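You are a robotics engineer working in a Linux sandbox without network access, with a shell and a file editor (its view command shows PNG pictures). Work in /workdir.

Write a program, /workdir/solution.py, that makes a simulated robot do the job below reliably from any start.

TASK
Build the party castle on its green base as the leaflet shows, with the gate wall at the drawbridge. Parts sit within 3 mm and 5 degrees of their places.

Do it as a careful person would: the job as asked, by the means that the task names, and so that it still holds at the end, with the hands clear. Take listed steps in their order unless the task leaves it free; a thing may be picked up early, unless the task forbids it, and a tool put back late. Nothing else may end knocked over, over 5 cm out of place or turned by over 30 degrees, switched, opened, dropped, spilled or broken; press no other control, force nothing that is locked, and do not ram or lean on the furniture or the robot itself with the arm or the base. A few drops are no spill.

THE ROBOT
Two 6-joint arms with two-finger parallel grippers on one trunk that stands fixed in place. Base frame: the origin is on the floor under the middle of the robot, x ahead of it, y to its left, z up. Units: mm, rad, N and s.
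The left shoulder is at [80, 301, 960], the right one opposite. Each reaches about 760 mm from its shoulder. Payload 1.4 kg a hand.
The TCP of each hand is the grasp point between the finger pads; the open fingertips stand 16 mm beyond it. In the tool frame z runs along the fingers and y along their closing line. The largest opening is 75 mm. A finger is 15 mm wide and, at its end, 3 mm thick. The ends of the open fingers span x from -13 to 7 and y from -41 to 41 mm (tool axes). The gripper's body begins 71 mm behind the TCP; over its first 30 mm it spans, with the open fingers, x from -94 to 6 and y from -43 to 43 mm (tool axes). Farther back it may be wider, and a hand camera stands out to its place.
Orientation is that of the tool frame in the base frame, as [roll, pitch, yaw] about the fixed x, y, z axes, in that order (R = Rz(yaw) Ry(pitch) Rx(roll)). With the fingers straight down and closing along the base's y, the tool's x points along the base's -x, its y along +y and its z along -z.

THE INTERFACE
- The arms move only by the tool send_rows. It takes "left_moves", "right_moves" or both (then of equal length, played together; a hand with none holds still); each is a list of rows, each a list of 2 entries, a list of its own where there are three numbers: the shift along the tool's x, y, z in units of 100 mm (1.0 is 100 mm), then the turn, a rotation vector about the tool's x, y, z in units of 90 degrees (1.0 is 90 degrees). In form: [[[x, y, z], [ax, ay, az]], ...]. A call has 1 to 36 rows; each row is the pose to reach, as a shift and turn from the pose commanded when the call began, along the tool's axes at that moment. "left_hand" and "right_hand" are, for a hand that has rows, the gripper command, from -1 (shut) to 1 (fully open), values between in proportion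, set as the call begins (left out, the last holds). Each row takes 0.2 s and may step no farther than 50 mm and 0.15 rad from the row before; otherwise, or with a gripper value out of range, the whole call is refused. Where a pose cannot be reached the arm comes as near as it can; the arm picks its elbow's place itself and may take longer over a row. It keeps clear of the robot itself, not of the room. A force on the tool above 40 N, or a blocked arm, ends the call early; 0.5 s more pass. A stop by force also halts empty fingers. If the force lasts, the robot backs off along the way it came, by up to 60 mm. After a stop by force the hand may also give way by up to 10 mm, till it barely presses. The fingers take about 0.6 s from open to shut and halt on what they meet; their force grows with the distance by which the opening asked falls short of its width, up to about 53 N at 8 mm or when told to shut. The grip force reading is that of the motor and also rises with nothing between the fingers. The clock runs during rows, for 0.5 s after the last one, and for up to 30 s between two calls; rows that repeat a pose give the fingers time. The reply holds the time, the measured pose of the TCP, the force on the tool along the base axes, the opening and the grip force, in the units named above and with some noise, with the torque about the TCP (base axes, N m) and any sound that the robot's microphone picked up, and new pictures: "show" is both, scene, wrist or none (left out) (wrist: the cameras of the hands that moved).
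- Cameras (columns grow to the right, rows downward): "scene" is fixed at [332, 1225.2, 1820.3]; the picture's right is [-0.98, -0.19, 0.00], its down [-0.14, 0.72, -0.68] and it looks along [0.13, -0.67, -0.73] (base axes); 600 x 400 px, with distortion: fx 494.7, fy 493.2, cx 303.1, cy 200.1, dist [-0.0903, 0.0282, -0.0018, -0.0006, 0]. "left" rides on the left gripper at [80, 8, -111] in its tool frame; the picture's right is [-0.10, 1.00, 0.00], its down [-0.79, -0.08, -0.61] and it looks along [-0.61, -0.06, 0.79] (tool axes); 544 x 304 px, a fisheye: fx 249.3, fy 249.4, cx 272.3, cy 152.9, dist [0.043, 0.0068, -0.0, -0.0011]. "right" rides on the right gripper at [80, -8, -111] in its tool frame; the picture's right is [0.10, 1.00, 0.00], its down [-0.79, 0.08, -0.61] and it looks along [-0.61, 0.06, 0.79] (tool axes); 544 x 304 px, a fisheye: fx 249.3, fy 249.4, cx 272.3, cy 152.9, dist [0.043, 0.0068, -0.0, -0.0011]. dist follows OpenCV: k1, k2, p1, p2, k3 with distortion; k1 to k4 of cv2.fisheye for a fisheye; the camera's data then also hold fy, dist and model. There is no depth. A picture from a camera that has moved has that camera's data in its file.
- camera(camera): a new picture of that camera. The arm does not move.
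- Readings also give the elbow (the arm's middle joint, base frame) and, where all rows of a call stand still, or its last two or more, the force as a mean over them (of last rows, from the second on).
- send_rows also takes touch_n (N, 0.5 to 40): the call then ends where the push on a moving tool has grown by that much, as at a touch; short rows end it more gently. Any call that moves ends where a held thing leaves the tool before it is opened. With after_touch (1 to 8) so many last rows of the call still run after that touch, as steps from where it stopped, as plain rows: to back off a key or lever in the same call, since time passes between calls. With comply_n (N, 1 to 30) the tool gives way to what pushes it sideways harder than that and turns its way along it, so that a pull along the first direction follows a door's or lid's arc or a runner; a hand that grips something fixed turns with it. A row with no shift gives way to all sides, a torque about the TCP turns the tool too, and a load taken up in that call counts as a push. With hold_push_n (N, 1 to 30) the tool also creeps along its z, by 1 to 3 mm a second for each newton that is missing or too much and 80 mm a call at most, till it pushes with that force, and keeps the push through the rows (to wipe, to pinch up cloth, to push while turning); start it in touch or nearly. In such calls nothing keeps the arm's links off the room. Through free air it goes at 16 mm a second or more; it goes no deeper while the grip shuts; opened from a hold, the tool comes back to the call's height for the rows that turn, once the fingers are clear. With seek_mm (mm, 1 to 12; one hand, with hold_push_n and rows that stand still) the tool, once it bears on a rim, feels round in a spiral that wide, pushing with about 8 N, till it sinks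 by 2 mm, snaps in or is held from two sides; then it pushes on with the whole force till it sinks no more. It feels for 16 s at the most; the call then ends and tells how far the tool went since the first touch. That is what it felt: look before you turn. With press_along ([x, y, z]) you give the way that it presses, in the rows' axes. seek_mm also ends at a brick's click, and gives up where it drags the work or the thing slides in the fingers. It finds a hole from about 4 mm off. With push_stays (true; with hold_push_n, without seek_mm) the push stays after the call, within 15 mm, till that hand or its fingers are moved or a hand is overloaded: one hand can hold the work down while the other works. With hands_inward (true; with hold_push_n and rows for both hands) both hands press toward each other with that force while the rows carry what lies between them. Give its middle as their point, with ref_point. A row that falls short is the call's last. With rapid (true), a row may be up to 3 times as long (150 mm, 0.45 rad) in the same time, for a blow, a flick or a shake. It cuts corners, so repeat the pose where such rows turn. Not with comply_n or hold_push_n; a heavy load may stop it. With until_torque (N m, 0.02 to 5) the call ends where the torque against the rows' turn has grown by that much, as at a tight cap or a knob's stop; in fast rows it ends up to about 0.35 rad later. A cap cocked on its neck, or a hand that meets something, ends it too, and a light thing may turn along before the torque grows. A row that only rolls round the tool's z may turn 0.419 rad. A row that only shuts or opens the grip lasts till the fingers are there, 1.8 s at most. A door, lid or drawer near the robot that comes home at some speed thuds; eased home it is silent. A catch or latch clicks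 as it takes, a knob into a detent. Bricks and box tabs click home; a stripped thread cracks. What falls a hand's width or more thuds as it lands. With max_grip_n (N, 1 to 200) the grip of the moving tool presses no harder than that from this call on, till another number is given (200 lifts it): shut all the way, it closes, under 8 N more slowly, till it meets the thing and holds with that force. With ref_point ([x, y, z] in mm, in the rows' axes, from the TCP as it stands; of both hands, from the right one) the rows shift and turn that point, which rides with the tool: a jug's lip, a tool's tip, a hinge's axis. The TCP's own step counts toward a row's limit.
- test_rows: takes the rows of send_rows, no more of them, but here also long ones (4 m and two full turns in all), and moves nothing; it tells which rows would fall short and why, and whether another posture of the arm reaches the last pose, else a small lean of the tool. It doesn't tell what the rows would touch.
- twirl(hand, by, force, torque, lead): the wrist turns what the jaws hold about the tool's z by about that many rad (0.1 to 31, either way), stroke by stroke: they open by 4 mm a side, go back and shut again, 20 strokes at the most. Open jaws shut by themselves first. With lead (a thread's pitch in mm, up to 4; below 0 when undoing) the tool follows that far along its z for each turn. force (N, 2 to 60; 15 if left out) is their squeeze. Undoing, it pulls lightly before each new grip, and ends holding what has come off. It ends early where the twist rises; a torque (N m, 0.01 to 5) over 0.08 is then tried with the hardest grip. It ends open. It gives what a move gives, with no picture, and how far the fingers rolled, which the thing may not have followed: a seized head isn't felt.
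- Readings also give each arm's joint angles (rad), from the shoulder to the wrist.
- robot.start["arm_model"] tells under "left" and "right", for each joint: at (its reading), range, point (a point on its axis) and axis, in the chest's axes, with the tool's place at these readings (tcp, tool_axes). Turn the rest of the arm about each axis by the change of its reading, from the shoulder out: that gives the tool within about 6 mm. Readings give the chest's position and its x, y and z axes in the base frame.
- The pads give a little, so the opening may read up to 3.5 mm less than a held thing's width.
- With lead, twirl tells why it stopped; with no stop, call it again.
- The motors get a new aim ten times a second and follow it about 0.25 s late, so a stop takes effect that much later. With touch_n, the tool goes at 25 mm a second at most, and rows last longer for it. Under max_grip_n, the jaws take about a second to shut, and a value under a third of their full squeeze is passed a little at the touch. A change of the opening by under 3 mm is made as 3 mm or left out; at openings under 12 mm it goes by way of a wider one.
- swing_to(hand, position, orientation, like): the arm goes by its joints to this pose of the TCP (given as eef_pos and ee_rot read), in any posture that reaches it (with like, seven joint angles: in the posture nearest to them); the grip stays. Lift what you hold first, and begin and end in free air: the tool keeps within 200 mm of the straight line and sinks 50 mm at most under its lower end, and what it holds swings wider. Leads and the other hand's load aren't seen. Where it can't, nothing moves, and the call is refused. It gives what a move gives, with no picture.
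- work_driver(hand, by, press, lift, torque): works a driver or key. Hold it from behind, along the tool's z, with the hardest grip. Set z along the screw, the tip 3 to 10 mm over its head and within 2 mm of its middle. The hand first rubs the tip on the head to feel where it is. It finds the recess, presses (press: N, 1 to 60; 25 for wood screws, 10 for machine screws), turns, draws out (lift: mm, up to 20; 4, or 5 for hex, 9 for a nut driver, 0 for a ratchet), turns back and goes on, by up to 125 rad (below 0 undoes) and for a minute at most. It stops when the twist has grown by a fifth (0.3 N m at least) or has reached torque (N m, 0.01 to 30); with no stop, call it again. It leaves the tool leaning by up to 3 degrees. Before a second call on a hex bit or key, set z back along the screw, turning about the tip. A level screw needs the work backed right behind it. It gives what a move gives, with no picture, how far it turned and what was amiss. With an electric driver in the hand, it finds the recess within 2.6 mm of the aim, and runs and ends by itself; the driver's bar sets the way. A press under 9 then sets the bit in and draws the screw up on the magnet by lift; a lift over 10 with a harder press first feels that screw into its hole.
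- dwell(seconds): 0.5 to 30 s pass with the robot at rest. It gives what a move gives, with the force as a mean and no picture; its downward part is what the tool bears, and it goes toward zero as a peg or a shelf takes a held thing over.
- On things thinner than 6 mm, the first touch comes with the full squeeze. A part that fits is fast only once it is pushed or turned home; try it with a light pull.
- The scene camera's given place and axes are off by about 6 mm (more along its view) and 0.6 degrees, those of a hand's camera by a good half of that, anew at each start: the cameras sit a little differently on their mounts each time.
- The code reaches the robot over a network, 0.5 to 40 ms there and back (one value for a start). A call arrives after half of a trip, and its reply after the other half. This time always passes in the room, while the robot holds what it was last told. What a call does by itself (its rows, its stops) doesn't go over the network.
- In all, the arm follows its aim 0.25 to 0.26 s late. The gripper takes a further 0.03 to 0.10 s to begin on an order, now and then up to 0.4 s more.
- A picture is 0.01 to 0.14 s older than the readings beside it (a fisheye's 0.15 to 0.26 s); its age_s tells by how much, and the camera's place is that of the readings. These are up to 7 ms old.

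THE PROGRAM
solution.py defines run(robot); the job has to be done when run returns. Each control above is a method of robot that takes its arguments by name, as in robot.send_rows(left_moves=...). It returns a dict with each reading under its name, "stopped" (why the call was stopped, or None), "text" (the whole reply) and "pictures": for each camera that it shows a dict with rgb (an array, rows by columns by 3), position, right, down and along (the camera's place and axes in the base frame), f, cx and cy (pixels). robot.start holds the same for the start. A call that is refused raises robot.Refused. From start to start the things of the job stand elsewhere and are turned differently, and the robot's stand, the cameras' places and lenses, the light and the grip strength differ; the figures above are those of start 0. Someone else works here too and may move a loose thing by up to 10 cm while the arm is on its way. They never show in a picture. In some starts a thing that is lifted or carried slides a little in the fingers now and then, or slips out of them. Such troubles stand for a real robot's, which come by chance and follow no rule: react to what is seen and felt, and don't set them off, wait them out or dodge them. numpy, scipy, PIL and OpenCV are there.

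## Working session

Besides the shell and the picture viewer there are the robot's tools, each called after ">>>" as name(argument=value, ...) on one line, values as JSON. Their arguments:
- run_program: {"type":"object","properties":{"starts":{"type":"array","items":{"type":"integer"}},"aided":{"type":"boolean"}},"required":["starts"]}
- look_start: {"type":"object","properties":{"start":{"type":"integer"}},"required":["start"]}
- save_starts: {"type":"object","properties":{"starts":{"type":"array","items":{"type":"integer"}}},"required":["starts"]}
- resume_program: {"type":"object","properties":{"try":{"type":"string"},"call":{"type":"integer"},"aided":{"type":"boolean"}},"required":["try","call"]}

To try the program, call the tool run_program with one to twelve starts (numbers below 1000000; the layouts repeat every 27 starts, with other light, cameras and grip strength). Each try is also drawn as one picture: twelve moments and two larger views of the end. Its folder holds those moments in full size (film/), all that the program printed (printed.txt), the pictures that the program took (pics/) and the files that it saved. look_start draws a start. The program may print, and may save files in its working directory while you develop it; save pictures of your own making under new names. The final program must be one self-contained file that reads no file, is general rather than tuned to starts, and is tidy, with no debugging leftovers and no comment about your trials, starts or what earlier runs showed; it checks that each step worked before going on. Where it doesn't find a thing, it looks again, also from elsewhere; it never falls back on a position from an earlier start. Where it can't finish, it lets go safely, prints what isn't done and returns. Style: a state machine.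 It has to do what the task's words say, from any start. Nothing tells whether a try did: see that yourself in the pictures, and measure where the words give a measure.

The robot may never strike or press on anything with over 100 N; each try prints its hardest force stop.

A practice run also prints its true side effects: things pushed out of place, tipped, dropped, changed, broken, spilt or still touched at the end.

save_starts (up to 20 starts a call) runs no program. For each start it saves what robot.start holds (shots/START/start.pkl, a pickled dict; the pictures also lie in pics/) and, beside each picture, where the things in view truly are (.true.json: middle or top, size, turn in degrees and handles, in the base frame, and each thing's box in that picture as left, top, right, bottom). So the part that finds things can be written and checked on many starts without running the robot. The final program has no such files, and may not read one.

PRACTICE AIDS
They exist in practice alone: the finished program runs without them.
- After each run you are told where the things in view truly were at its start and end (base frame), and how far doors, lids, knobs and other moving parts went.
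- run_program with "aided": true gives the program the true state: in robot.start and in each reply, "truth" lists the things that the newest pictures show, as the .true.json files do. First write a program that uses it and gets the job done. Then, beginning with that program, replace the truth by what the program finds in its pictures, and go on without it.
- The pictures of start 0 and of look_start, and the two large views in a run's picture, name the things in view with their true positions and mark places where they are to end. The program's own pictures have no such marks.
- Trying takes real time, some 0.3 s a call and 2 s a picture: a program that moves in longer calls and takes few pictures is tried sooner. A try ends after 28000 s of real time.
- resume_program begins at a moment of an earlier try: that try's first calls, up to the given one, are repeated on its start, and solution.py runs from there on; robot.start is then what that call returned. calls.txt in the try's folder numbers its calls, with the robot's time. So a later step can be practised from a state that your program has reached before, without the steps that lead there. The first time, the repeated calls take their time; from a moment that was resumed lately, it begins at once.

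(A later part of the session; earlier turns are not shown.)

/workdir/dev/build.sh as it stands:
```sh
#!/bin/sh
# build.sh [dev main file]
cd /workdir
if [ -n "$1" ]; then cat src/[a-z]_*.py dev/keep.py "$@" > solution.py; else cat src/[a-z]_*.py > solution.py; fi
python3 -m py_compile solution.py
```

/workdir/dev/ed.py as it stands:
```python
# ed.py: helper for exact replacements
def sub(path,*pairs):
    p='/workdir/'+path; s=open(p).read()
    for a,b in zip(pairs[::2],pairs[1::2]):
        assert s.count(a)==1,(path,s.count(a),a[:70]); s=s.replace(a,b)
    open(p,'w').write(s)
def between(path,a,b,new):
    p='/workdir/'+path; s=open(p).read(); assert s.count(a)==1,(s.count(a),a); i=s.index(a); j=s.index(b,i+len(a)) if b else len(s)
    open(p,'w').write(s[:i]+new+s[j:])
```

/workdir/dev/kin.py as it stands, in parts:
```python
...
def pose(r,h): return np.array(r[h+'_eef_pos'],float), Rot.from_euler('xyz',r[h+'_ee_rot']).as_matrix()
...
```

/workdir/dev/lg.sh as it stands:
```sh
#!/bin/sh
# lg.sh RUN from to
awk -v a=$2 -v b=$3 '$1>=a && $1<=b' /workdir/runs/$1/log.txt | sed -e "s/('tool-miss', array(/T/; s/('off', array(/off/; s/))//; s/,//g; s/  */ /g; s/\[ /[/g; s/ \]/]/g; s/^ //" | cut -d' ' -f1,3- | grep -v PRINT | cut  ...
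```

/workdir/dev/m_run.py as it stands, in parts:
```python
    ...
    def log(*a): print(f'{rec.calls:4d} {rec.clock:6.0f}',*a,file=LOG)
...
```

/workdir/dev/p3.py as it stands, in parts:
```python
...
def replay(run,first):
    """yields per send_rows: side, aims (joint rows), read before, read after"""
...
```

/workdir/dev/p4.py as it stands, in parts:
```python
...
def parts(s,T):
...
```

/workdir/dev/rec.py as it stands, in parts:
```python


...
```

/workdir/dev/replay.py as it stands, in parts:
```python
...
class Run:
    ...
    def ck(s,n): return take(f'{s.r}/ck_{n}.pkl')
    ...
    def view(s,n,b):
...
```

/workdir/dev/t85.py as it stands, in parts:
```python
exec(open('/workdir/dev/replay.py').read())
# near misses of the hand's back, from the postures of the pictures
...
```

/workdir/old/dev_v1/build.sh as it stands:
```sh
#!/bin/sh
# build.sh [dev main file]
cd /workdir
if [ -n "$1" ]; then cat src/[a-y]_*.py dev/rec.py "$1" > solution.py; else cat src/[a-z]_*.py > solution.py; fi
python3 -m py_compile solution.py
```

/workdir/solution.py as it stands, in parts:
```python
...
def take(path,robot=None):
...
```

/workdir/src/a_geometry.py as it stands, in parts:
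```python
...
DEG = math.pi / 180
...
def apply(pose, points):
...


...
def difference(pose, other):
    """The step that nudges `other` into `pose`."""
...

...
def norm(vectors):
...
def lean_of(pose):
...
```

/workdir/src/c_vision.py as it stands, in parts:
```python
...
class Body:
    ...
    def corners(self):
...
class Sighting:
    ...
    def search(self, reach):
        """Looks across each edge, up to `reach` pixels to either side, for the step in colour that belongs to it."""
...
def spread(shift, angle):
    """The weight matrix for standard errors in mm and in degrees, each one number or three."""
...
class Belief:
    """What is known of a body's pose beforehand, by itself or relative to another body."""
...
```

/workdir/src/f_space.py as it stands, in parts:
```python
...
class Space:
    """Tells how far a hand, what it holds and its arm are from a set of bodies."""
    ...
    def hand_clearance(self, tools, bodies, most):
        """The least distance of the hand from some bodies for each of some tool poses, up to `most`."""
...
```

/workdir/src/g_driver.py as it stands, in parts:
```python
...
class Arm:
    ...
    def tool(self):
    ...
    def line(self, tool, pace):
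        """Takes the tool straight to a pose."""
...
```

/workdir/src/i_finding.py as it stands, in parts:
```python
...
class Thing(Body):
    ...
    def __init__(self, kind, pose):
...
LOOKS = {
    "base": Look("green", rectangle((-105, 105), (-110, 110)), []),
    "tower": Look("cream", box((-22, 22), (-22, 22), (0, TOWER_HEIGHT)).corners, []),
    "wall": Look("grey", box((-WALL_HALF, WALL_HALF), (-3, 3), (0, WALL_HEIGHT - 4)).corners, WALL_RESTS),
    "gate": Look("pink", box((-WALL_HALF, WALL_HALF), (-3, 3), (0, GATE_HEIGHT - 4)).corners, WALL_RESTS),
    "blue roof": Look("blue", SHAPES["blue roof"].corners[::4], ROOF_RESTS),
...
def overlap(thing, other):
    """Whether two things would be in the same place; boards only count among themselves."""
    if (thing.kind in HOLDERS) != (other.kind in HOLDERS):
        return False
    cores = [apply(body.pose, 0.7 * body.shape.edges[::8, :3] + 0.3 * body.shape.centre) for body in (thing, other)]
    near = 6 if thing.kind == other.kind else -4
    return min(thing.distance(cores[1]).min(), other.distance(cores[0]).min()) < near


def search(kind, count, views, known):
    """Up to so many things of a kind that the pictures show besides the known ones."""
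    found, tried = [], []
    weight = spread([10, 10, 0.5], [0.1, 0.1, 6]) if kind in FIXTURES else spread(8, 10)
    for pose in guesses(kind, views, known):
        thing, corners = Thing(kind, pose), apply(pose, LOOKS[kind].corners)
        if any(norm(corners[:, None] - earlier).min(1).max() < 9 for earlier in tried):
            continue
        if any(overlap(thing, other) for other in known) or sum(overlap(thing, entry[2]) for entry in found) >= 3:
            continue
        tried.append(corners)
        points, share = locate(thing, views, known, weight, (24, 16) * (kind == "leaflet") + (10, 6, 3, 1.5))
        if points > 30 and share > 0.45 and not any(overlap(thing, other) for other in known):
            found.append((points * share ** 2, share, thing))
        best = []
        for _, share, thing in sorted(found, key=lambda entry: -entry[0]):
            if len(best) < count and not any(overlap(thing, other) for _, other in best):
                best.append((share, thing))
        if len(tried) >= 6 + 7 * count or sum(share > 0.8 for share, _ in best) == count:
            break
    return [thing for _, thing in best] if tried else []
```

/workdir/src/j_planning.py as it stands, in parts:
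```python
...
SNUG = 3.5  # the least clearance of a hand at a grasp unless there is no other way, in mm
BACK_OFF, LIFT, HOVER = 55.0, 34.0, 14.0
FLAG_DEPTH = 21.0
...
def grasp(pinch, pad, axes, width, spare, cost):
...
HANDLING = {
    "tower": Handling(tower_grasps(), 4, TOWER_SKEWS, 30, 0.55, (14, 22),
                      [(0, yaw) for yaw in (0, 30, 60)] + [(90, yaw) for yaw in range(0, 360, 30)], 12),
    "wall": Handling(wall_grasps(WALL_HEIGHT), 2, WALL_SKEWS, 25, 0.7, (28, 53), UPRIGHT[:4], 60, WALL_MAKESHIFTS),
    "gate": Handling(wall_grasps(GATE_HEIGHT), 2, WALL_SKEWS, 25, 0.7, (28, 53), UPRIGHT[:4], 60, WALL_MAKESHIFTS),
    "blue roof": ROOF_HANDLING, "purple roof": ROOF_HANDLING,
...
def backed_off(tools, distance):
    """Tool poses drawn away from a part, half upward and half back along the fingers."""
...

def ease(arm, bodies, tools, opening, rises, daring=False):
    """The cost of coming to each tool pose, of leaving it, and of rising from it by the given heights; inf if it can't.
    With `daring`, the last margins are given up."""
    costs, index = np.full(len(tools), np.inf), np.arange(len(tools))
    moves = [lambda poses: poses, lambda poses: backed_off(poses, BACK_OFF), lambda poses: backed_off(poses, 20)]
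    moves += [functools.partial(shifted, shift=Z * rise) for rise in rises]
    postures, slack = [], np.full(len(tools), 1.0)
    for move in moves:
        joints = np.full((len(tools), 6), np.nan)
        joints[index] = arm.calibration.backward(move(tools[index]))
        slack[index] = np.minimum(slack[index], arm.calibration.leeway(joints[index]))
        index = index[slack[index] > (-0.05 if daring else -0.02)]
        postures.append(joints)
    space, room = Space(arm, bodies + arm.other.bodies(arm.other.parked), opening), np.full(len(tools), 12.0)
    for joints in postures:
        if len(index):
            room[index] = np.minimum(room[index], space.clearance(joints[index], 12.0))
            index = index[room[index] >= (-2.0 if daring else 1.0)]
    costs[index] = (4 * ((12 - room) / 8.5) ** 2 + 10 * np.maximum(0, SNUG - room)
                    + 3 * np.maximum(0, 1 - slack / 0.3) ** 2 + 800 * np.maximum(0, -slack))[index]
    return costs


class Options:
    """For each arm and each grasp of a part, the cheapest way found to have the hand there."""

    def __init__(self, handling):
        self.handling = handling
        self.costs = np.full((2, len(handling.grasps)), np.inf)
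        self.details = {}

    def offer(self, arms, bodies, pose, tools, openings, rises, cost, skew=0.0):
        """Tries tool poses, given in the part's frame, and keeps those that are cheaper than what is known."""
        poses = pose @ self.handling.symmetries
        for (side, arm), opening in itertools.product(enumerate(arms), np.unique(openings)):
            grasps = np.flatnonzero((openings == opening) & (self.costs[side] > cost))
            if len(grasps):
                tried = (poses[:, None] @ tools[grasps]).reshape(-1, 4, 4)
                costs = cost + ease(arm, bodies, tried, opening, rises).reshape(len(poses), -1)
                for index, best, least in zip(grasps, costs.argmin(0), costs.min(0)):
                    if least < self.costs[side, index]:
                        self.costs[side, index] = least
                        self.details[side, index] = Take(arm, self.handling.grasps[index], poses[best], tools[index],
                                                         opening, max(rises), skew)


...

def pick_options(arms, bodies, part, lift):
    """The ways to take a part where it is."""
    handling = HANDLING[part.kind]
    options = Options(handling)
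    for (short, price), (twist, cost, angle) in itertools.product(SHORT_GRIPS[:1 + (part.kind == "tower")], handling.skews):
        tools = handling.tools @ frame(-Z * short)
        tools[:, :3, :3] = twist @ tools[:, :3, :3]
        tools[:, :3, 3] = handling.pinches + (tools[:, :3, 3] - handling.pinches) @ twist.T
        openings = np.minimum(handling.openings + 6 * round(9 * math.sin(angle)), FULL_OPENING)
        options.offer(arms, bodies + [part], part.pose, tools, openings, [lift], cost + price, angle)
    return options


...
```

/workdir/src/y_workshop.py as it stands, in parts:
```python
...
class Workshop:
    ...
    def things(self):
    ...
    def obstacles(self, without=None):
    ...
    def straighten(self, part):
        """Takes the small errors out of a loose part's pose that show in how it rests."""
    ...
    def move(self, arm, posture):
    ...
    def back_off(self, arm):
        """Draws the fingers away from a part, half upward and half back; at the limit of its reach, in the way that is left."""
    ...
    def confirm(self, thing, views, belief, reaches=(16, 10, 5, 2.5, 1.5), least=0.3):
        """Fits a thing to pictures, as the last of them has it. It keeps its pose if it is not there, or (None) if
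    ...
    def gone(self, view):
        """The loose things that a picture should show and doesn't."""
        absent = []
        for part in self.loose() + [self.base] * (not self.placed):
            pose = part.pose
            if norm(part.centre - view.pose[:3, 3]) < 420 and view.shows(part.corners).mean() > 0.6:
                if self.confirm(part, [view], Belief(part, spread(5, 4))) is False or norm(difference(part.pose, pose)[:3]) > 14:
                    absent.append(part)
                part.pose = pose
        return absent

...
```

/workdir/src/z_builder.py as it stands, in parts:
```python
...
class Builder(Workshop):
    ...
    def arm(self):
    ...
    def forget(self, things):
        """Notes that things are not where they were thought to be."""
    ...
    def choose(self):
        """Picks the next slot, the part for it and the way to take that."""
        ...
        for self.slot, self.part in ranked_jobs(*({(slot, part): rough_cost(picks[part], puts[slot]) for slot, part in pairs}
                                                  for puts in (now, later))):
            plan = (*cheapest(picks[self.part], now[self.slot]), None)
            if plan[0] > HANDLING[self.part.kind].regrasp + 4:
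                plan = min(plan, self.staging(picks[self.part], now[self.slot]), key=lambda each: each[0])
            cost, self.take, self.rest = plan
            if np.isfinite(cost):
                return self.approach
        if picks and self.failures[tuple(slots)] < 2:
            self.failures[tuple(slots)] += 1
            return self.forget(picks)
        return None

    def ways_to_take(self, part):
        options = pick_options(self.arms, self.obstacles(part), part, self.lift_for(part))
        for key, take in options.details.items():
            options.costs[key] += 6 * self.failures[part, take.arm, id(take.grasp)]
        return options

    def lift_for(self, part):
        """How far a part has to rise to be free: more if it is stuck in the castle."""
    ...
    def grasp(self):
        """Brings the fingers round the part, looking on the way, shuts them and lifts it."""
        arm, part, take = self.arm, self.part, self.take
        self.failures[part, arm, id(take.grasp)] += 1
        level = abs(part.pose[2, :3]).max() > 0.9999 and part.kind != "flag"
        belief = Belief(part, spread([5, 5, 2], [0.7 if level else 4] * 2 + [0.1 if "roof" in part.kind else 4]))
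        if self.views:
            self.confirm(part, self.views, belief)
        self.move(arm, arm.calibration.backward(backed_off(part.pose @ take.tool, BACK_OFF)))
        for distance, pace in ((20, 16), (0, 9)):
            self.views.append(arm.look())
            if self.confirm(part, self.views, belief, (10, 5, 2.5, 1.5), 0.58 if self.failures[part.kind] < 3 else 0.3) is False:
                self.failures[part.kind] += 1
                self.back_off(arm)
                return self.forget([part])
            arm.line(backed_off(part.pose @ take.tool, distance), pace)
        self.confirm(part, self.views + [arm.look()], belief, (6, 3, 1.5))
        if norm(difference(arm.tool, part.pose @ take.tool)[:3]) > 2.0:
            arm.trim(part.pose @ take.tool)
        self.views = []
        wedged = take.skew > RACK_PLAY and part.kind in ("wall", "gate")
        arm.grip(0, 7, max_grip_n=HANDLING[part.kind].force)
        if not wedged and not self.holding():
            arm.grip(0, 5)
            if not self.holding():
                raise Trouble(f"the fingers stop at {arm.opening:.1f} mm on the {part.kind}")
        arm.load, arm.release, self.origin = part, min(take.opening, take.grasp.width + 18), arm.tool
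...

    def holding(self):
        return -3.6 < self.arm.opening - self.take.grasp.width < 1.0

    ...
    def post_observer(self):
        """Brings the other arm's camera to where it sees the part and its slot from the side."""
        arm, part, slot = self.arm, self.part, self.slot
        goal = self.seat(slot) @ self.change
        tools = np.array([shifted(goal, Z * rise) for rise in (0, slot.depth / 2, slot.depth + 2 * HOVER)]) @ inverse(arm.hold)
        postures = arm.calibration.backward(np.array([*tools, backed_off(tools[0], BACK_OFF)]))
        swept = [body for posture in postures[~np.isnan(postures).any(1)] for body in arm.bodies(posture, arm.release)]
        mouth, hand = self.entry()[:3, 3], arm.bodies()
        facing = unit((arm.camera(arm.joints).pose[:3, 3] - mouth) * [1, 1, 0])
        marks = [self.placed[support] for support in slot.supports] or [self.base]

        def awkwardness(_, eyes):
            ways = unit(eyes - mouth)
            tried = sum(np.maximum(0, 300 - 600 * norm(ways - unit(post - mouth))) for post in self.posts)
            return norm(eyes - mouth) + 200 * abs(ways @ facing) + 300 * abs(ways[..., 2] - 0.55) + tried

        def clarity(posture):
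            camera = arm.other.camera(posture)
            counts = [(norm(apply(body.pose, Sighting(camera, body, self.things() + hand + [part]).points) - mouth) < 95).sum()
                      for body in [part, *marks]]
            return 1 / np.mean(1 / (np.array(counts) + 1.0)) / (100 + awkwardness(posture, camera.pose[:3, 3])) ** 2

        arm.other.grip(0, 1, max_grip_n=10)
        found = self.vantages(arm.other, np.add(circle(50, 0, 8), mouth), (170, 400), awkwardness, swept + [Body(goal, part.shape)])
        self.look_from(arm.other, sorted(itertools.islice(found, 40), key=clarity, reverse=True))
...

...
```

```bash
cd /workdir && cat > /tmp/e1.py <<'EOF'
exec(open('dev/ed.py').read())
sub('src/i_finding.py',
'''    near = 6 if thing.kind == other.kind else -4
''','''    near = 6 if thing.kind == other.kind and thing.kind in ("wall", "flag") else -4
''',
'''    """Whether two things would be in the same place; boards only count among themselves."""''',
'''    """Whether two things would be in the same place; thin ones need not meet for that, and boards only count among themselves."""''',
'len(tried) >= 6 + 7 * count','len(tried) >= 14 + 6 * count')
sub('src/j_planning.py',
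'''def ease(arm, bodies, tools, opening, rises, daring=False):
    """The cost of coming to each tool pose, of leaving it, and of rising from it by the given heights; inf if it can't.
    With `daring`, the last margins are given up."""''',
'''def berth(arm, castle, tools, opening):
    """How far the hand keeps from the parts of the castle on its way down to each tool pose, up to WIDE."""
    space = Space(arm, castle, opening)
    return np.min([space.hand_clearance(backed_off(tools, distance), castle, WIDE) for distance in (0, 25, BACK_OFF)], 0)


def ease(arm, bodies, tools, opening, rises, daring=False, castle=()):
    """The cost of coming to each tool pose, of leaving it, and of rising from it by the given heights; inf if it can't.
    With `daring`, the last margins are given up. The parts in `castle` are given a wide berth where that can be done."""''',
'''[index]
    return costs
''','''[index]
    costs[index] += ((WIDE - berth(arm, castle, tools[index], opening)) / 8) ** 2
    return costs
''',
'''BACK_OFF, LIFT, HOVER =''','''WIDE = 24.0  # the clearance that a hand likes to keep from the castle while it takes a part
BACK_OFF, LIFT, HOVER =''',
'''    def __init__(self, handling):
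        self.handling = handling
''','''    def __init__(self, handling, castle=()):
        self.handling, self.castle = handling, castle
''',
'ease(arm, bodies, tried, opening, rises).reshape','ease(arm, bodies, tried, opening, rises, castle=self.castle).reshape',
'''def pick_options(arms, bodies, part, lift):''','''def pick_options(arms, bodies, castle, part, lift):''',
'''    handling = HANDLING[part.kind]
    options = Options(handling)
''','''    handling = HANDLING[part.kind]
    options = Options(handling, castle)
''')
sub('src/z_builder.py',
'pick_options(self.arms, self.obstacles(part), part, self.lift_for(part))','pick_options(self.arms, self.obstacles(part), list(self.placed.values()), part, self.lift_for(part))',
'''        if picks and self.failures[tuple(slots)] < 2:
            self.failures[tuple(slots)] += 1
            return self.forget(picks)
''','''        if self.failures[tuple(slots)] < 2:
            self.failures[tuple(slots)] += 1
            self.searching = True
            return self.forget(picks)
''',
'''        if self.views:
            self.confirm(part, self.views, belief)
        self.move(''','''        planned = self.berth()
        if self.views:
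            self.confirm(part, self.views, belief)
        self.move(''',
'''                return self.forget([part])
            arm.line(backed_off''','''                return self.forget([part])
            if self.berth() < min(planned - 4, 8):
                self.back_off(arm)
                return self.choose
            arm.line(backed_off''',
'''    def holding(self):''','''    def berth(self):
        """How far the hand will keep from the castle, as the part is now seen to lie."""
        return berth(self.arm, list(self.placed.values()), (self.part.pose @ self.take.tool)[None], self.take.opening)[0]

    def holding(self):''')
EOF
python3 /tmp/e1.py && cat > dev/t81.py <<'EOF'
exec(open('/workdir/dev/replay.py').read())
for r,c in (('053_start222',805),('053_start227',None),('053_start218',None),('039_start173',None),('039_start181',None),('039_start201',None)):
    R=Run(r)
    for n in ([c] if c else [max(k for k in R.cks if k<m) for m in {'053_start227':(660,705),'053_start218':(604,684),'039_start173':(620,),'039_start181':(783,),'039_start201':(642,786)}[r]]):
        b=R.ck(n); t=time.time(); s=b.choose(); k=b.take; T=k.pose@k.tool; b.part.pose=k.pose
        print(r,n,b.slot.name,np.int32(b.part.centre),k.arm.side,'tilt %.0f/%.0f skew %.0f'%(math.acos(-T[2,2])/DEG,math.acos(-k.grasp.tool[2,2])/DEG,k.skew/DEG),'berth %.0f'%b.berth(),'%.0fs'%(time.time()-t),'| was',[re.sub(r'\s+',' ',l)[12:110] for l in R.log if l.split()[0]==str(n) and '  ->' in l and 'pinch' in l])
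EOF
python3 dev/t81.py
```

```text
053_start222 805 front right flag [589 252 770] left tilt 22/23 skew 40 berth 24 1s | was [' front right flag [589 252 770] left pinch [ 2. 0. 50.] tilt 22 in part 23 skew 32 open 59.0 rest ']
053_start227 653 back left flag [511 266 770] left tilt 15/15 skew 0 berth 23 2s | was [' back left flag [389 267 770] left pinch [ 2. 0. 50.] tilt 28 in part 23 skew 16 open 41.0 rest No']
053_start227 696 front left flag [577 269 771] left tilt 23/23 skew 16 berth 24 1s | was [' front left flag [577 269 771] left pinch [ 2. 0. 50.] tilt 30 in part 30 skew 8 open 35.0 rest No']
053_start218 593 front left flag [350 259 770] left tilt 15/15 skew 0 berth 24 2s | was ['front left flag [286 254 770] left pinch [ 2. 0. 50.] tilt 15 in part 15 skew 0 open 29.0 rest Non']
053_start218 673 back right flag [414 257 769] left tilt 23/23 skew 32 berth 21 1s | was [' back right flag [350 259 770] left pinch [ 2. 0. 50.] tilt 23 in part 23 skew 0 open 29.0 rest No']
039_start173 613 front left flag [389 269 771] left tilt 45/45 skew 32 berth 24 2s | was ['front left flag [570 262 773] left pinch [ 2. 0. 50.] tilt 47 in part 52 skew 24 open 53.0 rest No']
039_start181 776 front right flag [583 261 770] left tilt 53/52 skew 32 berth 24 0s | was [' front right flag [583 261 770] left pinch [ 2. 0. 50.] tilt 53 in part 52 skew 24 open 53.0 rest ']
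039_start201 631 back left flag [461 211 770] left tilt 8/8 skew 0 berth 24 2s | was ['back left flag [461 211 770] left pinch [ 2. 0. 50.] tilt 15 in part 15 skew 0 open 29.0 rest None']
039_start201 779 front right flag [273 212 770] left tilt 0/0 skew 0 berth 18 1s | was [' front right flag [273 212 770] left pinch [ 2. 0. 50.] tilt 15 in part 15 skew 8 open 35.0 rest N']
```

```bash
cd /workdir && grep -nE "TROUBLE| -> [a-z]" runs/053_start217/log.txt | sed 's/  */ /g' | cut -c1-150 | sed -n 5,22p; grep -E "TROUBLE" runs/053_start207/log.txt | cut -c1-120
```

```text
149: 295 484 -> left wall [ 438 -153 770] left pinch [ 0. 0. 36.] tilt 30 in part 30 skew 0 open 32.0 rest None cpu 5
178: 337 544 -> back wall [ 562 -151 770] right pinch [ 0. 0. 49.] tilt 53 in part 52 skew 0 open 32.0 rest None cpu 3
205: 382 604 TROUBLE the back wall sticks
234: 419 648 TROUBLE the back wall sticks
257: 450 686 TROUBLE the back wall sticks
282: 481 720 -> right wall [ 625 -149 770] right pinch [14. 0. 49.] tilt 40 in part 38 skew 16 open 44.0 rest None cpu 2
317: 533 794 -> gate [ 501 -152 778] right pinch [14. 0. 52.] tilt 37 in part 38 skew 0 open 32.0 rest None cpu 2
352: 581 863 -> front right roof [362 341 762] left pinch [ 0. 0. 10.34] tilt 35 in part 23 skew 0 open 75.0 rest None cpu 1
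380: 617 918 -> back left roof [453 529 766] left pinch [ 0. 0. 10.7] tilt 30 in part 30 skew 0 open 75.0 rest None cpu 0
415: 665 986 -> front left roof [ 364 -175 757] left pinch [ 0. 0. 10.7] tilt 30 in part 30 skew 0 open 75.0 rest None cpu 0
444: 707 1042 -> back right roof [ 396 -288 766] right pinch [ 0. 0. 10.91] tilt 38 in part 38 skew 0 open 75.0 rest None cpu 0
460: 733 1086 TROUBLE the back right roof doesn't go in
469: 740 1103 -> back right roof [ 451 -300 766] right pinch [ 0. 0. 10.91] tilt 38 in part 38 skew 0 open 75.0 rest None cpu 0
479: 751 1123 -> back right roof [ 497 -261 766] right pinch [ 0. 0. 10.91] tilt 38 in part 38 skew 0 open 75.0 rest None cpu 0
508: 790 1173 -> front right flag [492 315 770] left pinch [ 2. 0. 50.] tilt 30 in part 30 skew 0 open 29.0 rest None cpu 1
538: 832 1234 -> front left flag [556 317 770] left pinch [ 2. 0. 50.] tilt 15 in part 15 skew 0 open 29.0 rest None cpu 1
566: 874 1291 -> back right flag [430 315 770] right pinch [ 2. 0. 50.] tilt 68 in part 68 skew 24 open 53.0 rest None cpu 1
592: 914 1345 -> back left flag [618 314 770] left pinch [ 2. 0. 50.] tilt 43 in part 45 skew 16 open 41.0 rest None cpu 0
 304    498   TROUBLE stopped in row 5 (left hand): the held thing left the tool; the commanded pose is now the measured
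 840   1294   TROUBLE a straight move is out of reach
```

```bash
cd /workdir && dev/lg.sh 053_start217 352 400 165 | grep -vE "shake" | cut -c1-165; echo ...;  dev/lg.sh 053_start217 466 481 165 | grep -vE "shake"; echo; dev/lg.sh 053_start217 720 752 165 | grep -vE "shake"
```

```text
354 trim F [0.9 0.8 -3.2]
355 grip 0 -> 5.3 F [-0.2 0.4 0.2]
357 grip 0 -> 5.3 F [8.1 -0.4 -2.3] sag 5.0
357 CHOOSE
357 CARRY
358 POST_OBSERVER
361 LINE_UP
363 castle base 17:18/57:68 [-0.6 0.1 -0.1] part 25:28/87:90 cam 1.2 2.7 true [5 -1 0] L3 Y-1
366 castle base 33:42/55:68 [-0.1 0. 0.] part 27:28/84:90 cam 0.5 3.0 true [6 -2 -1] L4 Y-1
366 miss [0.25 -2.03 -0.28 -0.07 -0.53] h 19.3 hold [-5. 0.2 -2.1 -0.3 -0.1 -0.5]
369 castle base 30:38/53:67 [-0.3 0.5 0.1] part 27:28/85:89 cam 1.6 3.2 true [6 -2 -1] L4 Y0
369 miss [-0.49 0.04 0.04 -0.08 -0.15] h 20.1 hold [-5. 0.2 -1.8 -0.2 0. -0.6]
371 dip F [-2.8 -1.9 1.4]
373 castle base 42:50/53:66 [-0.2 0. -0.] part 19:22/81:82 cam 0.2 2.8 off [-0.9 -0.5 88.4 3.9 -1.1 -179.7] true [6 -2 0] L3 Y0
373 PUSH_HOME
376 castle base 36:57/52:60 [0.1 0.6 0.2] part 8:9/66:67 cam 1.7 2.1 off [0.6 -0.1 60.8 -4.6 -0.5 179.9] true [6 -1 0] L3 Y0
379 castle base 34:58/50:56 [1.2 2.2 -0.4] part 8:8/67:69 cam 2.4 7.6 off [0.6 -0.2 61.3 -4.7 -3. 179.9] true [7 0 0] L3 Y0
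382 castle base 29:54/29:56 [0.2 1. 0.4] part 8:8/67:67 cam 3.0 4.3 off [1.1 0.4 59.2 -3.6 -0.9 179.8] true [7 2 1] L2 Y-0
382 TROUBLE the back wall sticks
382 RECOVER
385 CHOOSE
385 CARRY
386 POST_OBSERVER
389 LINE_UP
391 SLID [1.8 5. -0.2 -0.5 -0.5 0.3] 24:28/111:112 5.3 true [5 -4 0] L4 Y-1
391 castle base 8:9/89:103 [0. -1.9 0.1] part 24:28/112:113 cam 1.4 3.3 true [5 -4 0] L4 Y-0
394 castle base 35:45/90:103 [-0.3 -1.5 -0.1] part 26:28/106:108 cam 1.5 2.6 true [5 -2 0] L4 Y-0
394 miss [0.4 0.16 -0.41 0.14 -0.29] h 12.8 hold [-3.3 -0. -2.9 -0.2 0.7 -0.2]
395 dip F [-8.3 -4.2 0.6]
397 castle base 40:50/89:103 [0. -0.8 0.] part 23:24/100:104 cam 2.0 1.6 off [0.1 0.1 90.7 -3.9 2.5 179.6] true [5 -1 -2] L3 Y-0
400 castle base 33:44/88:102 [-0.1 -0.5 -0.1] part 27:28/104:108 cam 0.9 1.6 true [5 -1 0] L4 Y-0
400 miss [-2.18 -2.29 -0.44 0.2 -0.29] h 12.1 hold [-3.1 -0.1 -3. -0.1 0.8 -0.1]
...
466 dip F [-10. -4.8 -0.5]
468 castle base 41:53/38:41 [-0.1 -0.2 -0.1] part 22:23/103:103 cam 1.3 2.1 off [-0.5 -0.6 88.5 5. -2.5 -179.6] true [6 -2 -1] L4 Y-1
468 PUSH_HOME
471 castle base 30:57/36:39 [0.3 0.5 0.2] part 6:6/62:71 cam 1.4 1.7 off [0.6 0.1 54.6 4.1 0.8 -179.9] true [6 -1 0] L3 Y0
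474 castle base 28:58/36:39 [0.1 0.4 0.] part 5:5/61:70 cam 1.2 1.6 off [0.5 0. 53.9 3.6 0.4 -179.8] true [6 -2 0] L2 Y0
477 castle base 30:58/36:39 [0.1 0.3 0.] part 5:5/63:69 cam 1.1 1.8 off [0.5 -0.2 53.8 3.6 0.3 -179.8] true [6 -2 0] L2 Y0
478 grip 24.0 -> 24.5 F [0.9 -0.2 -0.7]
479 CHECK_PLACE
480 TRULY MOVED castle wall [585. 63. 779.]
481 castle base 40:46/20:23 [0.5 0.3 -0.] part 10:12/54:55 cam 2.8 3.4 off [-0.3 1.6 0.7 1. 0.1 1.3] true [5 -4 -1] L0 Y-2
481 CHOOSE
481 -> right wall [625 -149 770] right pinch [14. 0. 49.] tilt 40 in part 38 skew 16 open 44.0 rest None cpu 2
481 APPROACH

724 trim F [-7.6 0.5 14.4]
725 grip 0 -> 51.8 F [-5.7 -1. 9.4]
727 grip 0 -> 51.8 F [-0.2 -0.1 -2.2] sag -3.3
727 CHOOSE
727 CARRY
728 POST_OBSERVER
731 LINE_UP
733 hold [4.7 -0.5 1.6 -1.5 -16.5 -0.2] 66:78/32:32 51.8 true [5 -1 -1] L19
733 castle base 3:10/5:5 [0.4 -0. 0.3] part 69:78/30:32 cam 0.9 0.6 true [5 -1 -1] L19
733 TROUBLE the back right roof doesn't go in
733 RECOVER
735 CHOOSE
735 CARRY
735 SET_DOWN
738 grip 72.0 -> 71.3 F [-3.9 0.2 5.2]
740 confirm purple roof True [-3.8 -0.4 0.7 1.4 0.2 -0.] 84:92 true [5 -1 -1] L0
740 CHOOSE
740 -> back right roof [451 -300 766] right pinch [0. 0. 10.91] tilt 38 in part 38 skew 0 open 75.0 rest None cpu 0
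740 APPROACH
743 GRASP
743 confirm purple roof True [0.5 -0.7 -0.4 0.1 -0.2 0.] 69:71 T[65.1 -20.4 190. -21.5 -19.7 7.6] true [4 -1 0] L0
745 TRULY MOVED tower roof [502. -264. 766.]
745 confirm purple roof False [0. 0. 0. 0. 0. 0.] 83:85/1:93 T[-4.4 -19.8 51.6 -0.3 -0.1 -0.2] true [50 37 0] L0
746 CHOOSE
746 TAKE_STOCK
751 found purple roof[497 -261 766]L0 [('leaflet' [763 460]) ('rack' [533 -207]) ('stand' [523 413])] missing {}
751 CHOOSE
751 -> back right roof [497 -261 766] right pinch [0. 0. 10.91] tilt 38 in part 38 skew 0 open 75.0 rest None cpu 0
751 APPROACH
```

```bash
cd /workdir && dev/lg.sh 053_start207 826 850 165 | grep -vE "shake" | head -24; grep -B1 -A3 GONE runs/053_start211/log.txt | sed 's/  */ /g' | cut -c1-170 | head -20
```

```text
827 castle base 22:27/44:57 [-0.1 -0.1 -0.] part 18:21/41:47 cam 1.3 1.3 off [0.2 -0.3 1. -0.3 0.3 -0.] true [-2 3 0] L0 Y1
828 grip 23.0 -> 22.9 F [1. -0.5 -0.3]
829 CHECK_PLACE
831 castle base 28:36/44:55 [0.1 0.1 0.] part 60:65/85:95 cam 1.7 1.8 off [-1.1 -0.2 0.6 0. 4.3 1.2] true [-2 2 0] L4 Y-1
831 CHOOSE
831 -> back left flag [553 265 769] left pinch [2. 0. 50.] tilt 15 in part 23 skew 0 open 29.0 rest None cpu 1
831 APPROACH
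836 GRASP
836 confirm flag True [2.5 -1. 0.3 2.5 5. -16.5] 71:94 T[40.1 4.6 171. 11.9 -25.9 -4.7] true [-4 3 -1] L10 Y1
838 confirm flag True [-1.8 0.8 -0.1 -1.9 2.9 1.1] 69:94/68:91 T[2.4 2.4 58.8 1.9 -3.4 -1.] true [-4 2 -2] L10 Y1
840 confirm flag True [-2.3 1.3 0.9 1.3 3.6 0.9] 70:94/82:92/54:70 T[-0.1 1.3 24.5 -1.3 -4.3 -1.1] true [-4 1 -3] L10 Y0
840 TROUBLE a straight move is out of reach
840 RECOVER
842 CHOOSE
842 -> back left flag [428 269 770] left pinch [2. 0. 50.] tilt 22 in part 23 skew 0 open 29.0 rest None cpu 1
842 APPROACH
845 GRASP
845 confirm flag True [3. -1.7 -0.6 3.5 -1.3 0.] 96:113 T[45.7 -21.4 147.3 2.4 -20.8 -20.4] true [-5 5 -1] L6 Y1
847 confirm flag True [-0.7 1.3 0.9 -0.1 0.7 0.2] 101:111/78:89 T[-2.3 6.8 53.3 0.2 -0.3 -0.3] true [-4 4 -2] L6 Y1
849 confirm flag True [0.5 0.9 0.3 0.3 -0.1 -0.] 97:111/78:89/58:67 T[0.5 3.8 19.7 -0.4 -0.2 0.2] true [-5 3 -2] L6 Y1
 567 874 APPROACH
 571 885 GONE [('flag', [389, 317, 770], 'true [-3 -4 -2] L3 Y-0')]
 571 885 CHOOSE
 571 885 TAKE_STOCK
 576 891 found flag[390 319 769]L0 [('leaflet', [749, 484]), ('rack', [484, -193]), ('stand', [482, 414])] missing {}
--
 576 891 APPROACH
 578 894 GONE [('flag', [451, 318, 771], 'true [-2 -6 -2] L3 Y0')]
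 578 894 CHOOSE
 578 894 TAKE_STOCK
 583 901 found flag[451 316 773]L0 [('leaflet', [749, 484]), ('rack', [484, -193]), ('stand', [482, 414])] missing {}
--
 583 901 APPROACH
 585 905 GONE [('flag', [451, 316, 773], 'true [-3 -4 -5] L3 Y-0')]
 585 905 CHOOSE
 585 905 TAKE_STOCK
 590 912 found flag[451 317 772]L0 [('leaflet', [749, 484]), ('rack', [484, -193]), ('stand', [482, 414])] missing {}
```

```bash
cd /workdir && grep -E "confirm flag False|GONE| -> .*flag" runs/053_start211/log.txt | sed 's/  */ /g' | cut -c1-150; grep -c GONE runs/0[35]*/log.txt | grep -v ":0" | tr '\n' ' '; python3 dev/ov.py 053_start211 571 578 585 -s 3 -n 3 -c 480
```

```text
 571 885 GONE [('flag', [389, 317, 770], 'true [-3 -4 -2] L3 Y-0')]
 578 894 GONE [('flag', [451, 318, 771], 'true [-2 -6 -2] L3 Y0')]
 585 905 GONE [('flag', [451, 316, 773], 'true [-3 -4 -5] L3 Y-0')]
 675 1033 -> front right flag [451 317 772] left pinch [ 2. 0. 50.] tilt 30 in part 30 skew 0 open 29.0 rest None cpu 2
 725 1105 -> front left flag [513 316 770] left pinch [ 2. 0. 50.] tilt 23 in part 23 skew 0 open 29.0 rest None cpu 1
 773 1168 -> back right flag [390 319 770] right pinch [ 2. 0. 50.] tilt 68 in part 68 skew 16 open 41.0 rest None cpu 1
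 816 1231 -> back left flag [572 316 770] left pinch [ 2. 0. 50.] tilt 45 in part 45 skew 24 open 53.0 rest None cpu 0
runs/031_start101/log.txt:1 runs/031_start87/log.txt:2 runs/034_start153/log.txt:1 runs/039_start181/log.txt:2 runs/039_start192/log.txt:1 runs/039_start196/log.txt:3 runs/053_start206/log.txt:2 runs/053_start211/log.txt:3 runs/053_start214/log.txt:1 
```

View /workdir/viz/a.png

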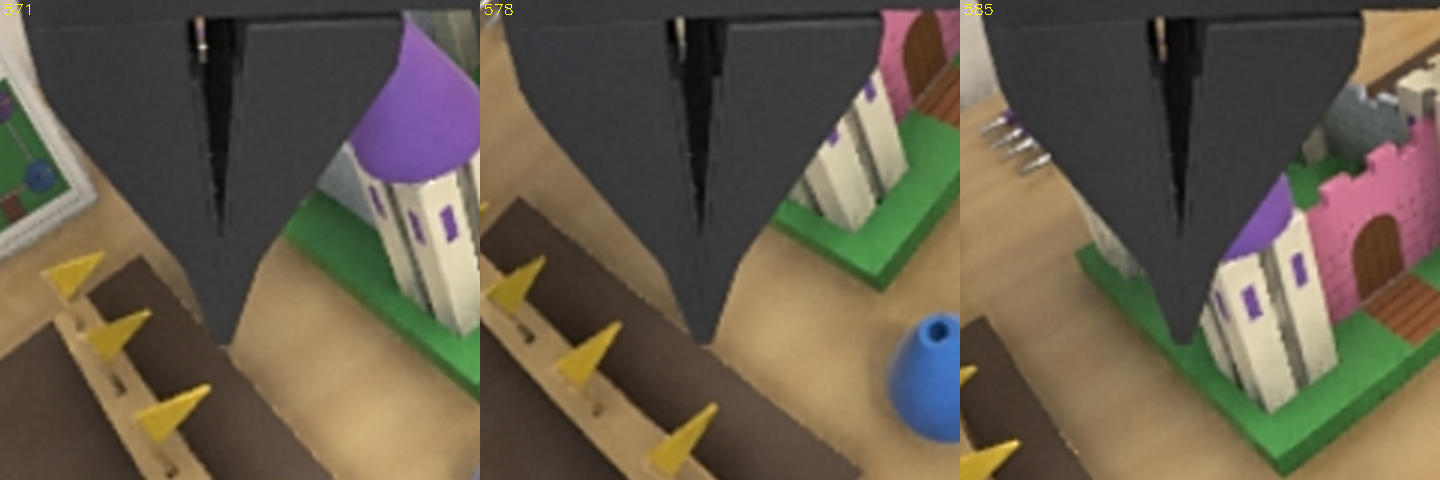

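```bash
cd /workdir && cat > /tmp/e1.py <<'EOF'
exec(open('dev/ed.py').read())
sub('src/y_workshop.py',
'''            pose = part.pose
            if norm(part.centre''','''            pose, middle = part.pose, LOOKS[part.kind].corners.mean(0)
            if norm(part.centre''',
'''                if self.confirm(part, [view], Belief(part, spread(5, 4))) is False or norm(difference(part.pose, pose)[:3]) > 14:
''','''                verdict = self.confirm(part, [view], Belief(part, spread(5, 4)))
                if verdict is False or norm(apply(part.pose, middle) - apply(pose, middle)) > 14:
''')
sub('src/z_builder.py',
'''        arm, part, slot = self.arm, self.part, self.slot
        for beyond, near in ((3, 1.5), (3, 2.5), (6, min(slot.depth / 2, 15))):
''','''        """Lowers the part into its slot; once it is half way in, it may be left to slide the rest by its own weight."""
        arm, part, slot, short = self.arm, self.part, self.slot, self.change[2, 3]
        half = (slot.depth - short) / 2
        for beyond, near in ((3, half if short > 1 else 1.5), (3, 2.5), (6, half)):
''')
EOF
python3 /tmp/e1.py && python3 - <<'EOF'
exec(open('/workdir/dev/replay.py').read())
R=Run('053_start211')
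for c,n in ((567,571),(576,578),(583,585)):
    b=R.ck(c); b.arms[0].opening=0; print(n,[p.kind for p in b.gone(R.view(n,b))])
R=Run('053_start206'); b=R.ck(191); b.arms[0].opening=0
for ns in ([194,196],[241,243]):
    t=time.time(); f=search('tower',1,[R.view(n,b) for n in ns],b.things()+b.fixtures); print([(np.int32(x.centre),round(lean_of(x.pose)/DEG)) for x in f],time.time()-t)
b.parts+=f; b.straighten(f[0]); b.searching=b.doubtful=False
for i in range(3):
    print(b.choose().__name__,np.int32(b.part.centre),b.slot.name,b.take.grasp.pinch,b.rest is None); b.parts.remove(b.part); b.take=None
EOF
python3 dev/t44.py "range(27)" 16 | cut -c1-60,200-260 | awk '{print $1, ($0 ~ /STUCK/ ? "STUCK" : ""), $NF}' | tr '\n' ';'
```

```text
571 []
578 []
585 []
[(array([622, 626, 775], dtype=int32), 59)] 0.1820688247680664
[(array([624, 625, 774], dtype=int32), 59)] 0.15616917610168457
approach [624 625 780] front left tower [ 0.  0. 72.] True
approach [722 582 785] front right tower [ 0.  0. 72.] True
approach [580 674 752] front left tower [ 0.  0. 84.] False
Still running in the background as job /tmp/bash_jobs.1000/74d5541982c8 (pid 14907).
```

```bash
ps aux --sort=-%cpu | head -4 | cut -c1-150; cat /tmp/bash_jobs.1000/74d5541982c8/stdout | tail -3
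```

```text
USER       PID %CPU %MEM    VSZ   RSS TTY      STAT START   TIME COMMAND
root         1  0.6  0.3  67904 15520 ?        S<Ll Dec27   4:15 /process_api --firecracker-init --addr 0.0.0.0:2024 --max-ws-buffer-size 32768 --bloc
approach [624 625 780] front left tower [ 0.  0. 72.] True
approach [722 582 785] front right tower [ 0.  0. 72.] True
approach [580 674 752] front left tower [ 0.  0. 84.] False
```

```bash
cd /workdir; tail -1 /tmp/bash_jobs.1000/74d5541982c8/stdout; echo; cat /tmp/bash_jobs.1000/74d5541982c8/stderr | tail -3; dev/build.sh dev/m_run.py; wc -l solution.py; python3 - <<'EOF'
import glob,re,collections
c=collections.Counter()
for p in glob.glob('/workdir/runs/0[3-9]*/log.txt'):
    L=open(p).read()
    if 'PREPARE' in L and 'END placed' in L and int(re.findall(r'runs/(\d+)',p)[0])>=38: c[int(re.findall(r'start(\d+)',p)[0])%27]+=1
print([ (k,c[k]) for k in range(27)])
EOF
```

```text
0  a;1  h50;2  h5;3  56s;4  h50;5  h50;6  44s;7  t6;8  ax1;9  h50;10  46s;11  h5;12  ax1;13  h50;14  49s;15  53s;16  h50;17  FL;18  360];19  h50;20  61s;21  ax-0;22  t;23  44s;24  48s;25  52s;26  h5;
2788 solution.py
[(0, 1), (1, 1), (2, 1), (3, 1), (4, 2), (5, 2), (6, 1), (7, 2), (8, 1), (9, 1), (10, 1), (11, 3), (12, 1), (13, 1), (14, 0), (15, 0), (16, 1), (17, 2), (18, 1), (19, 2), (20, 0), (21, 2), (22, 2), (23, 1), (24, 1), (25, 3), (26, 0)]
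```

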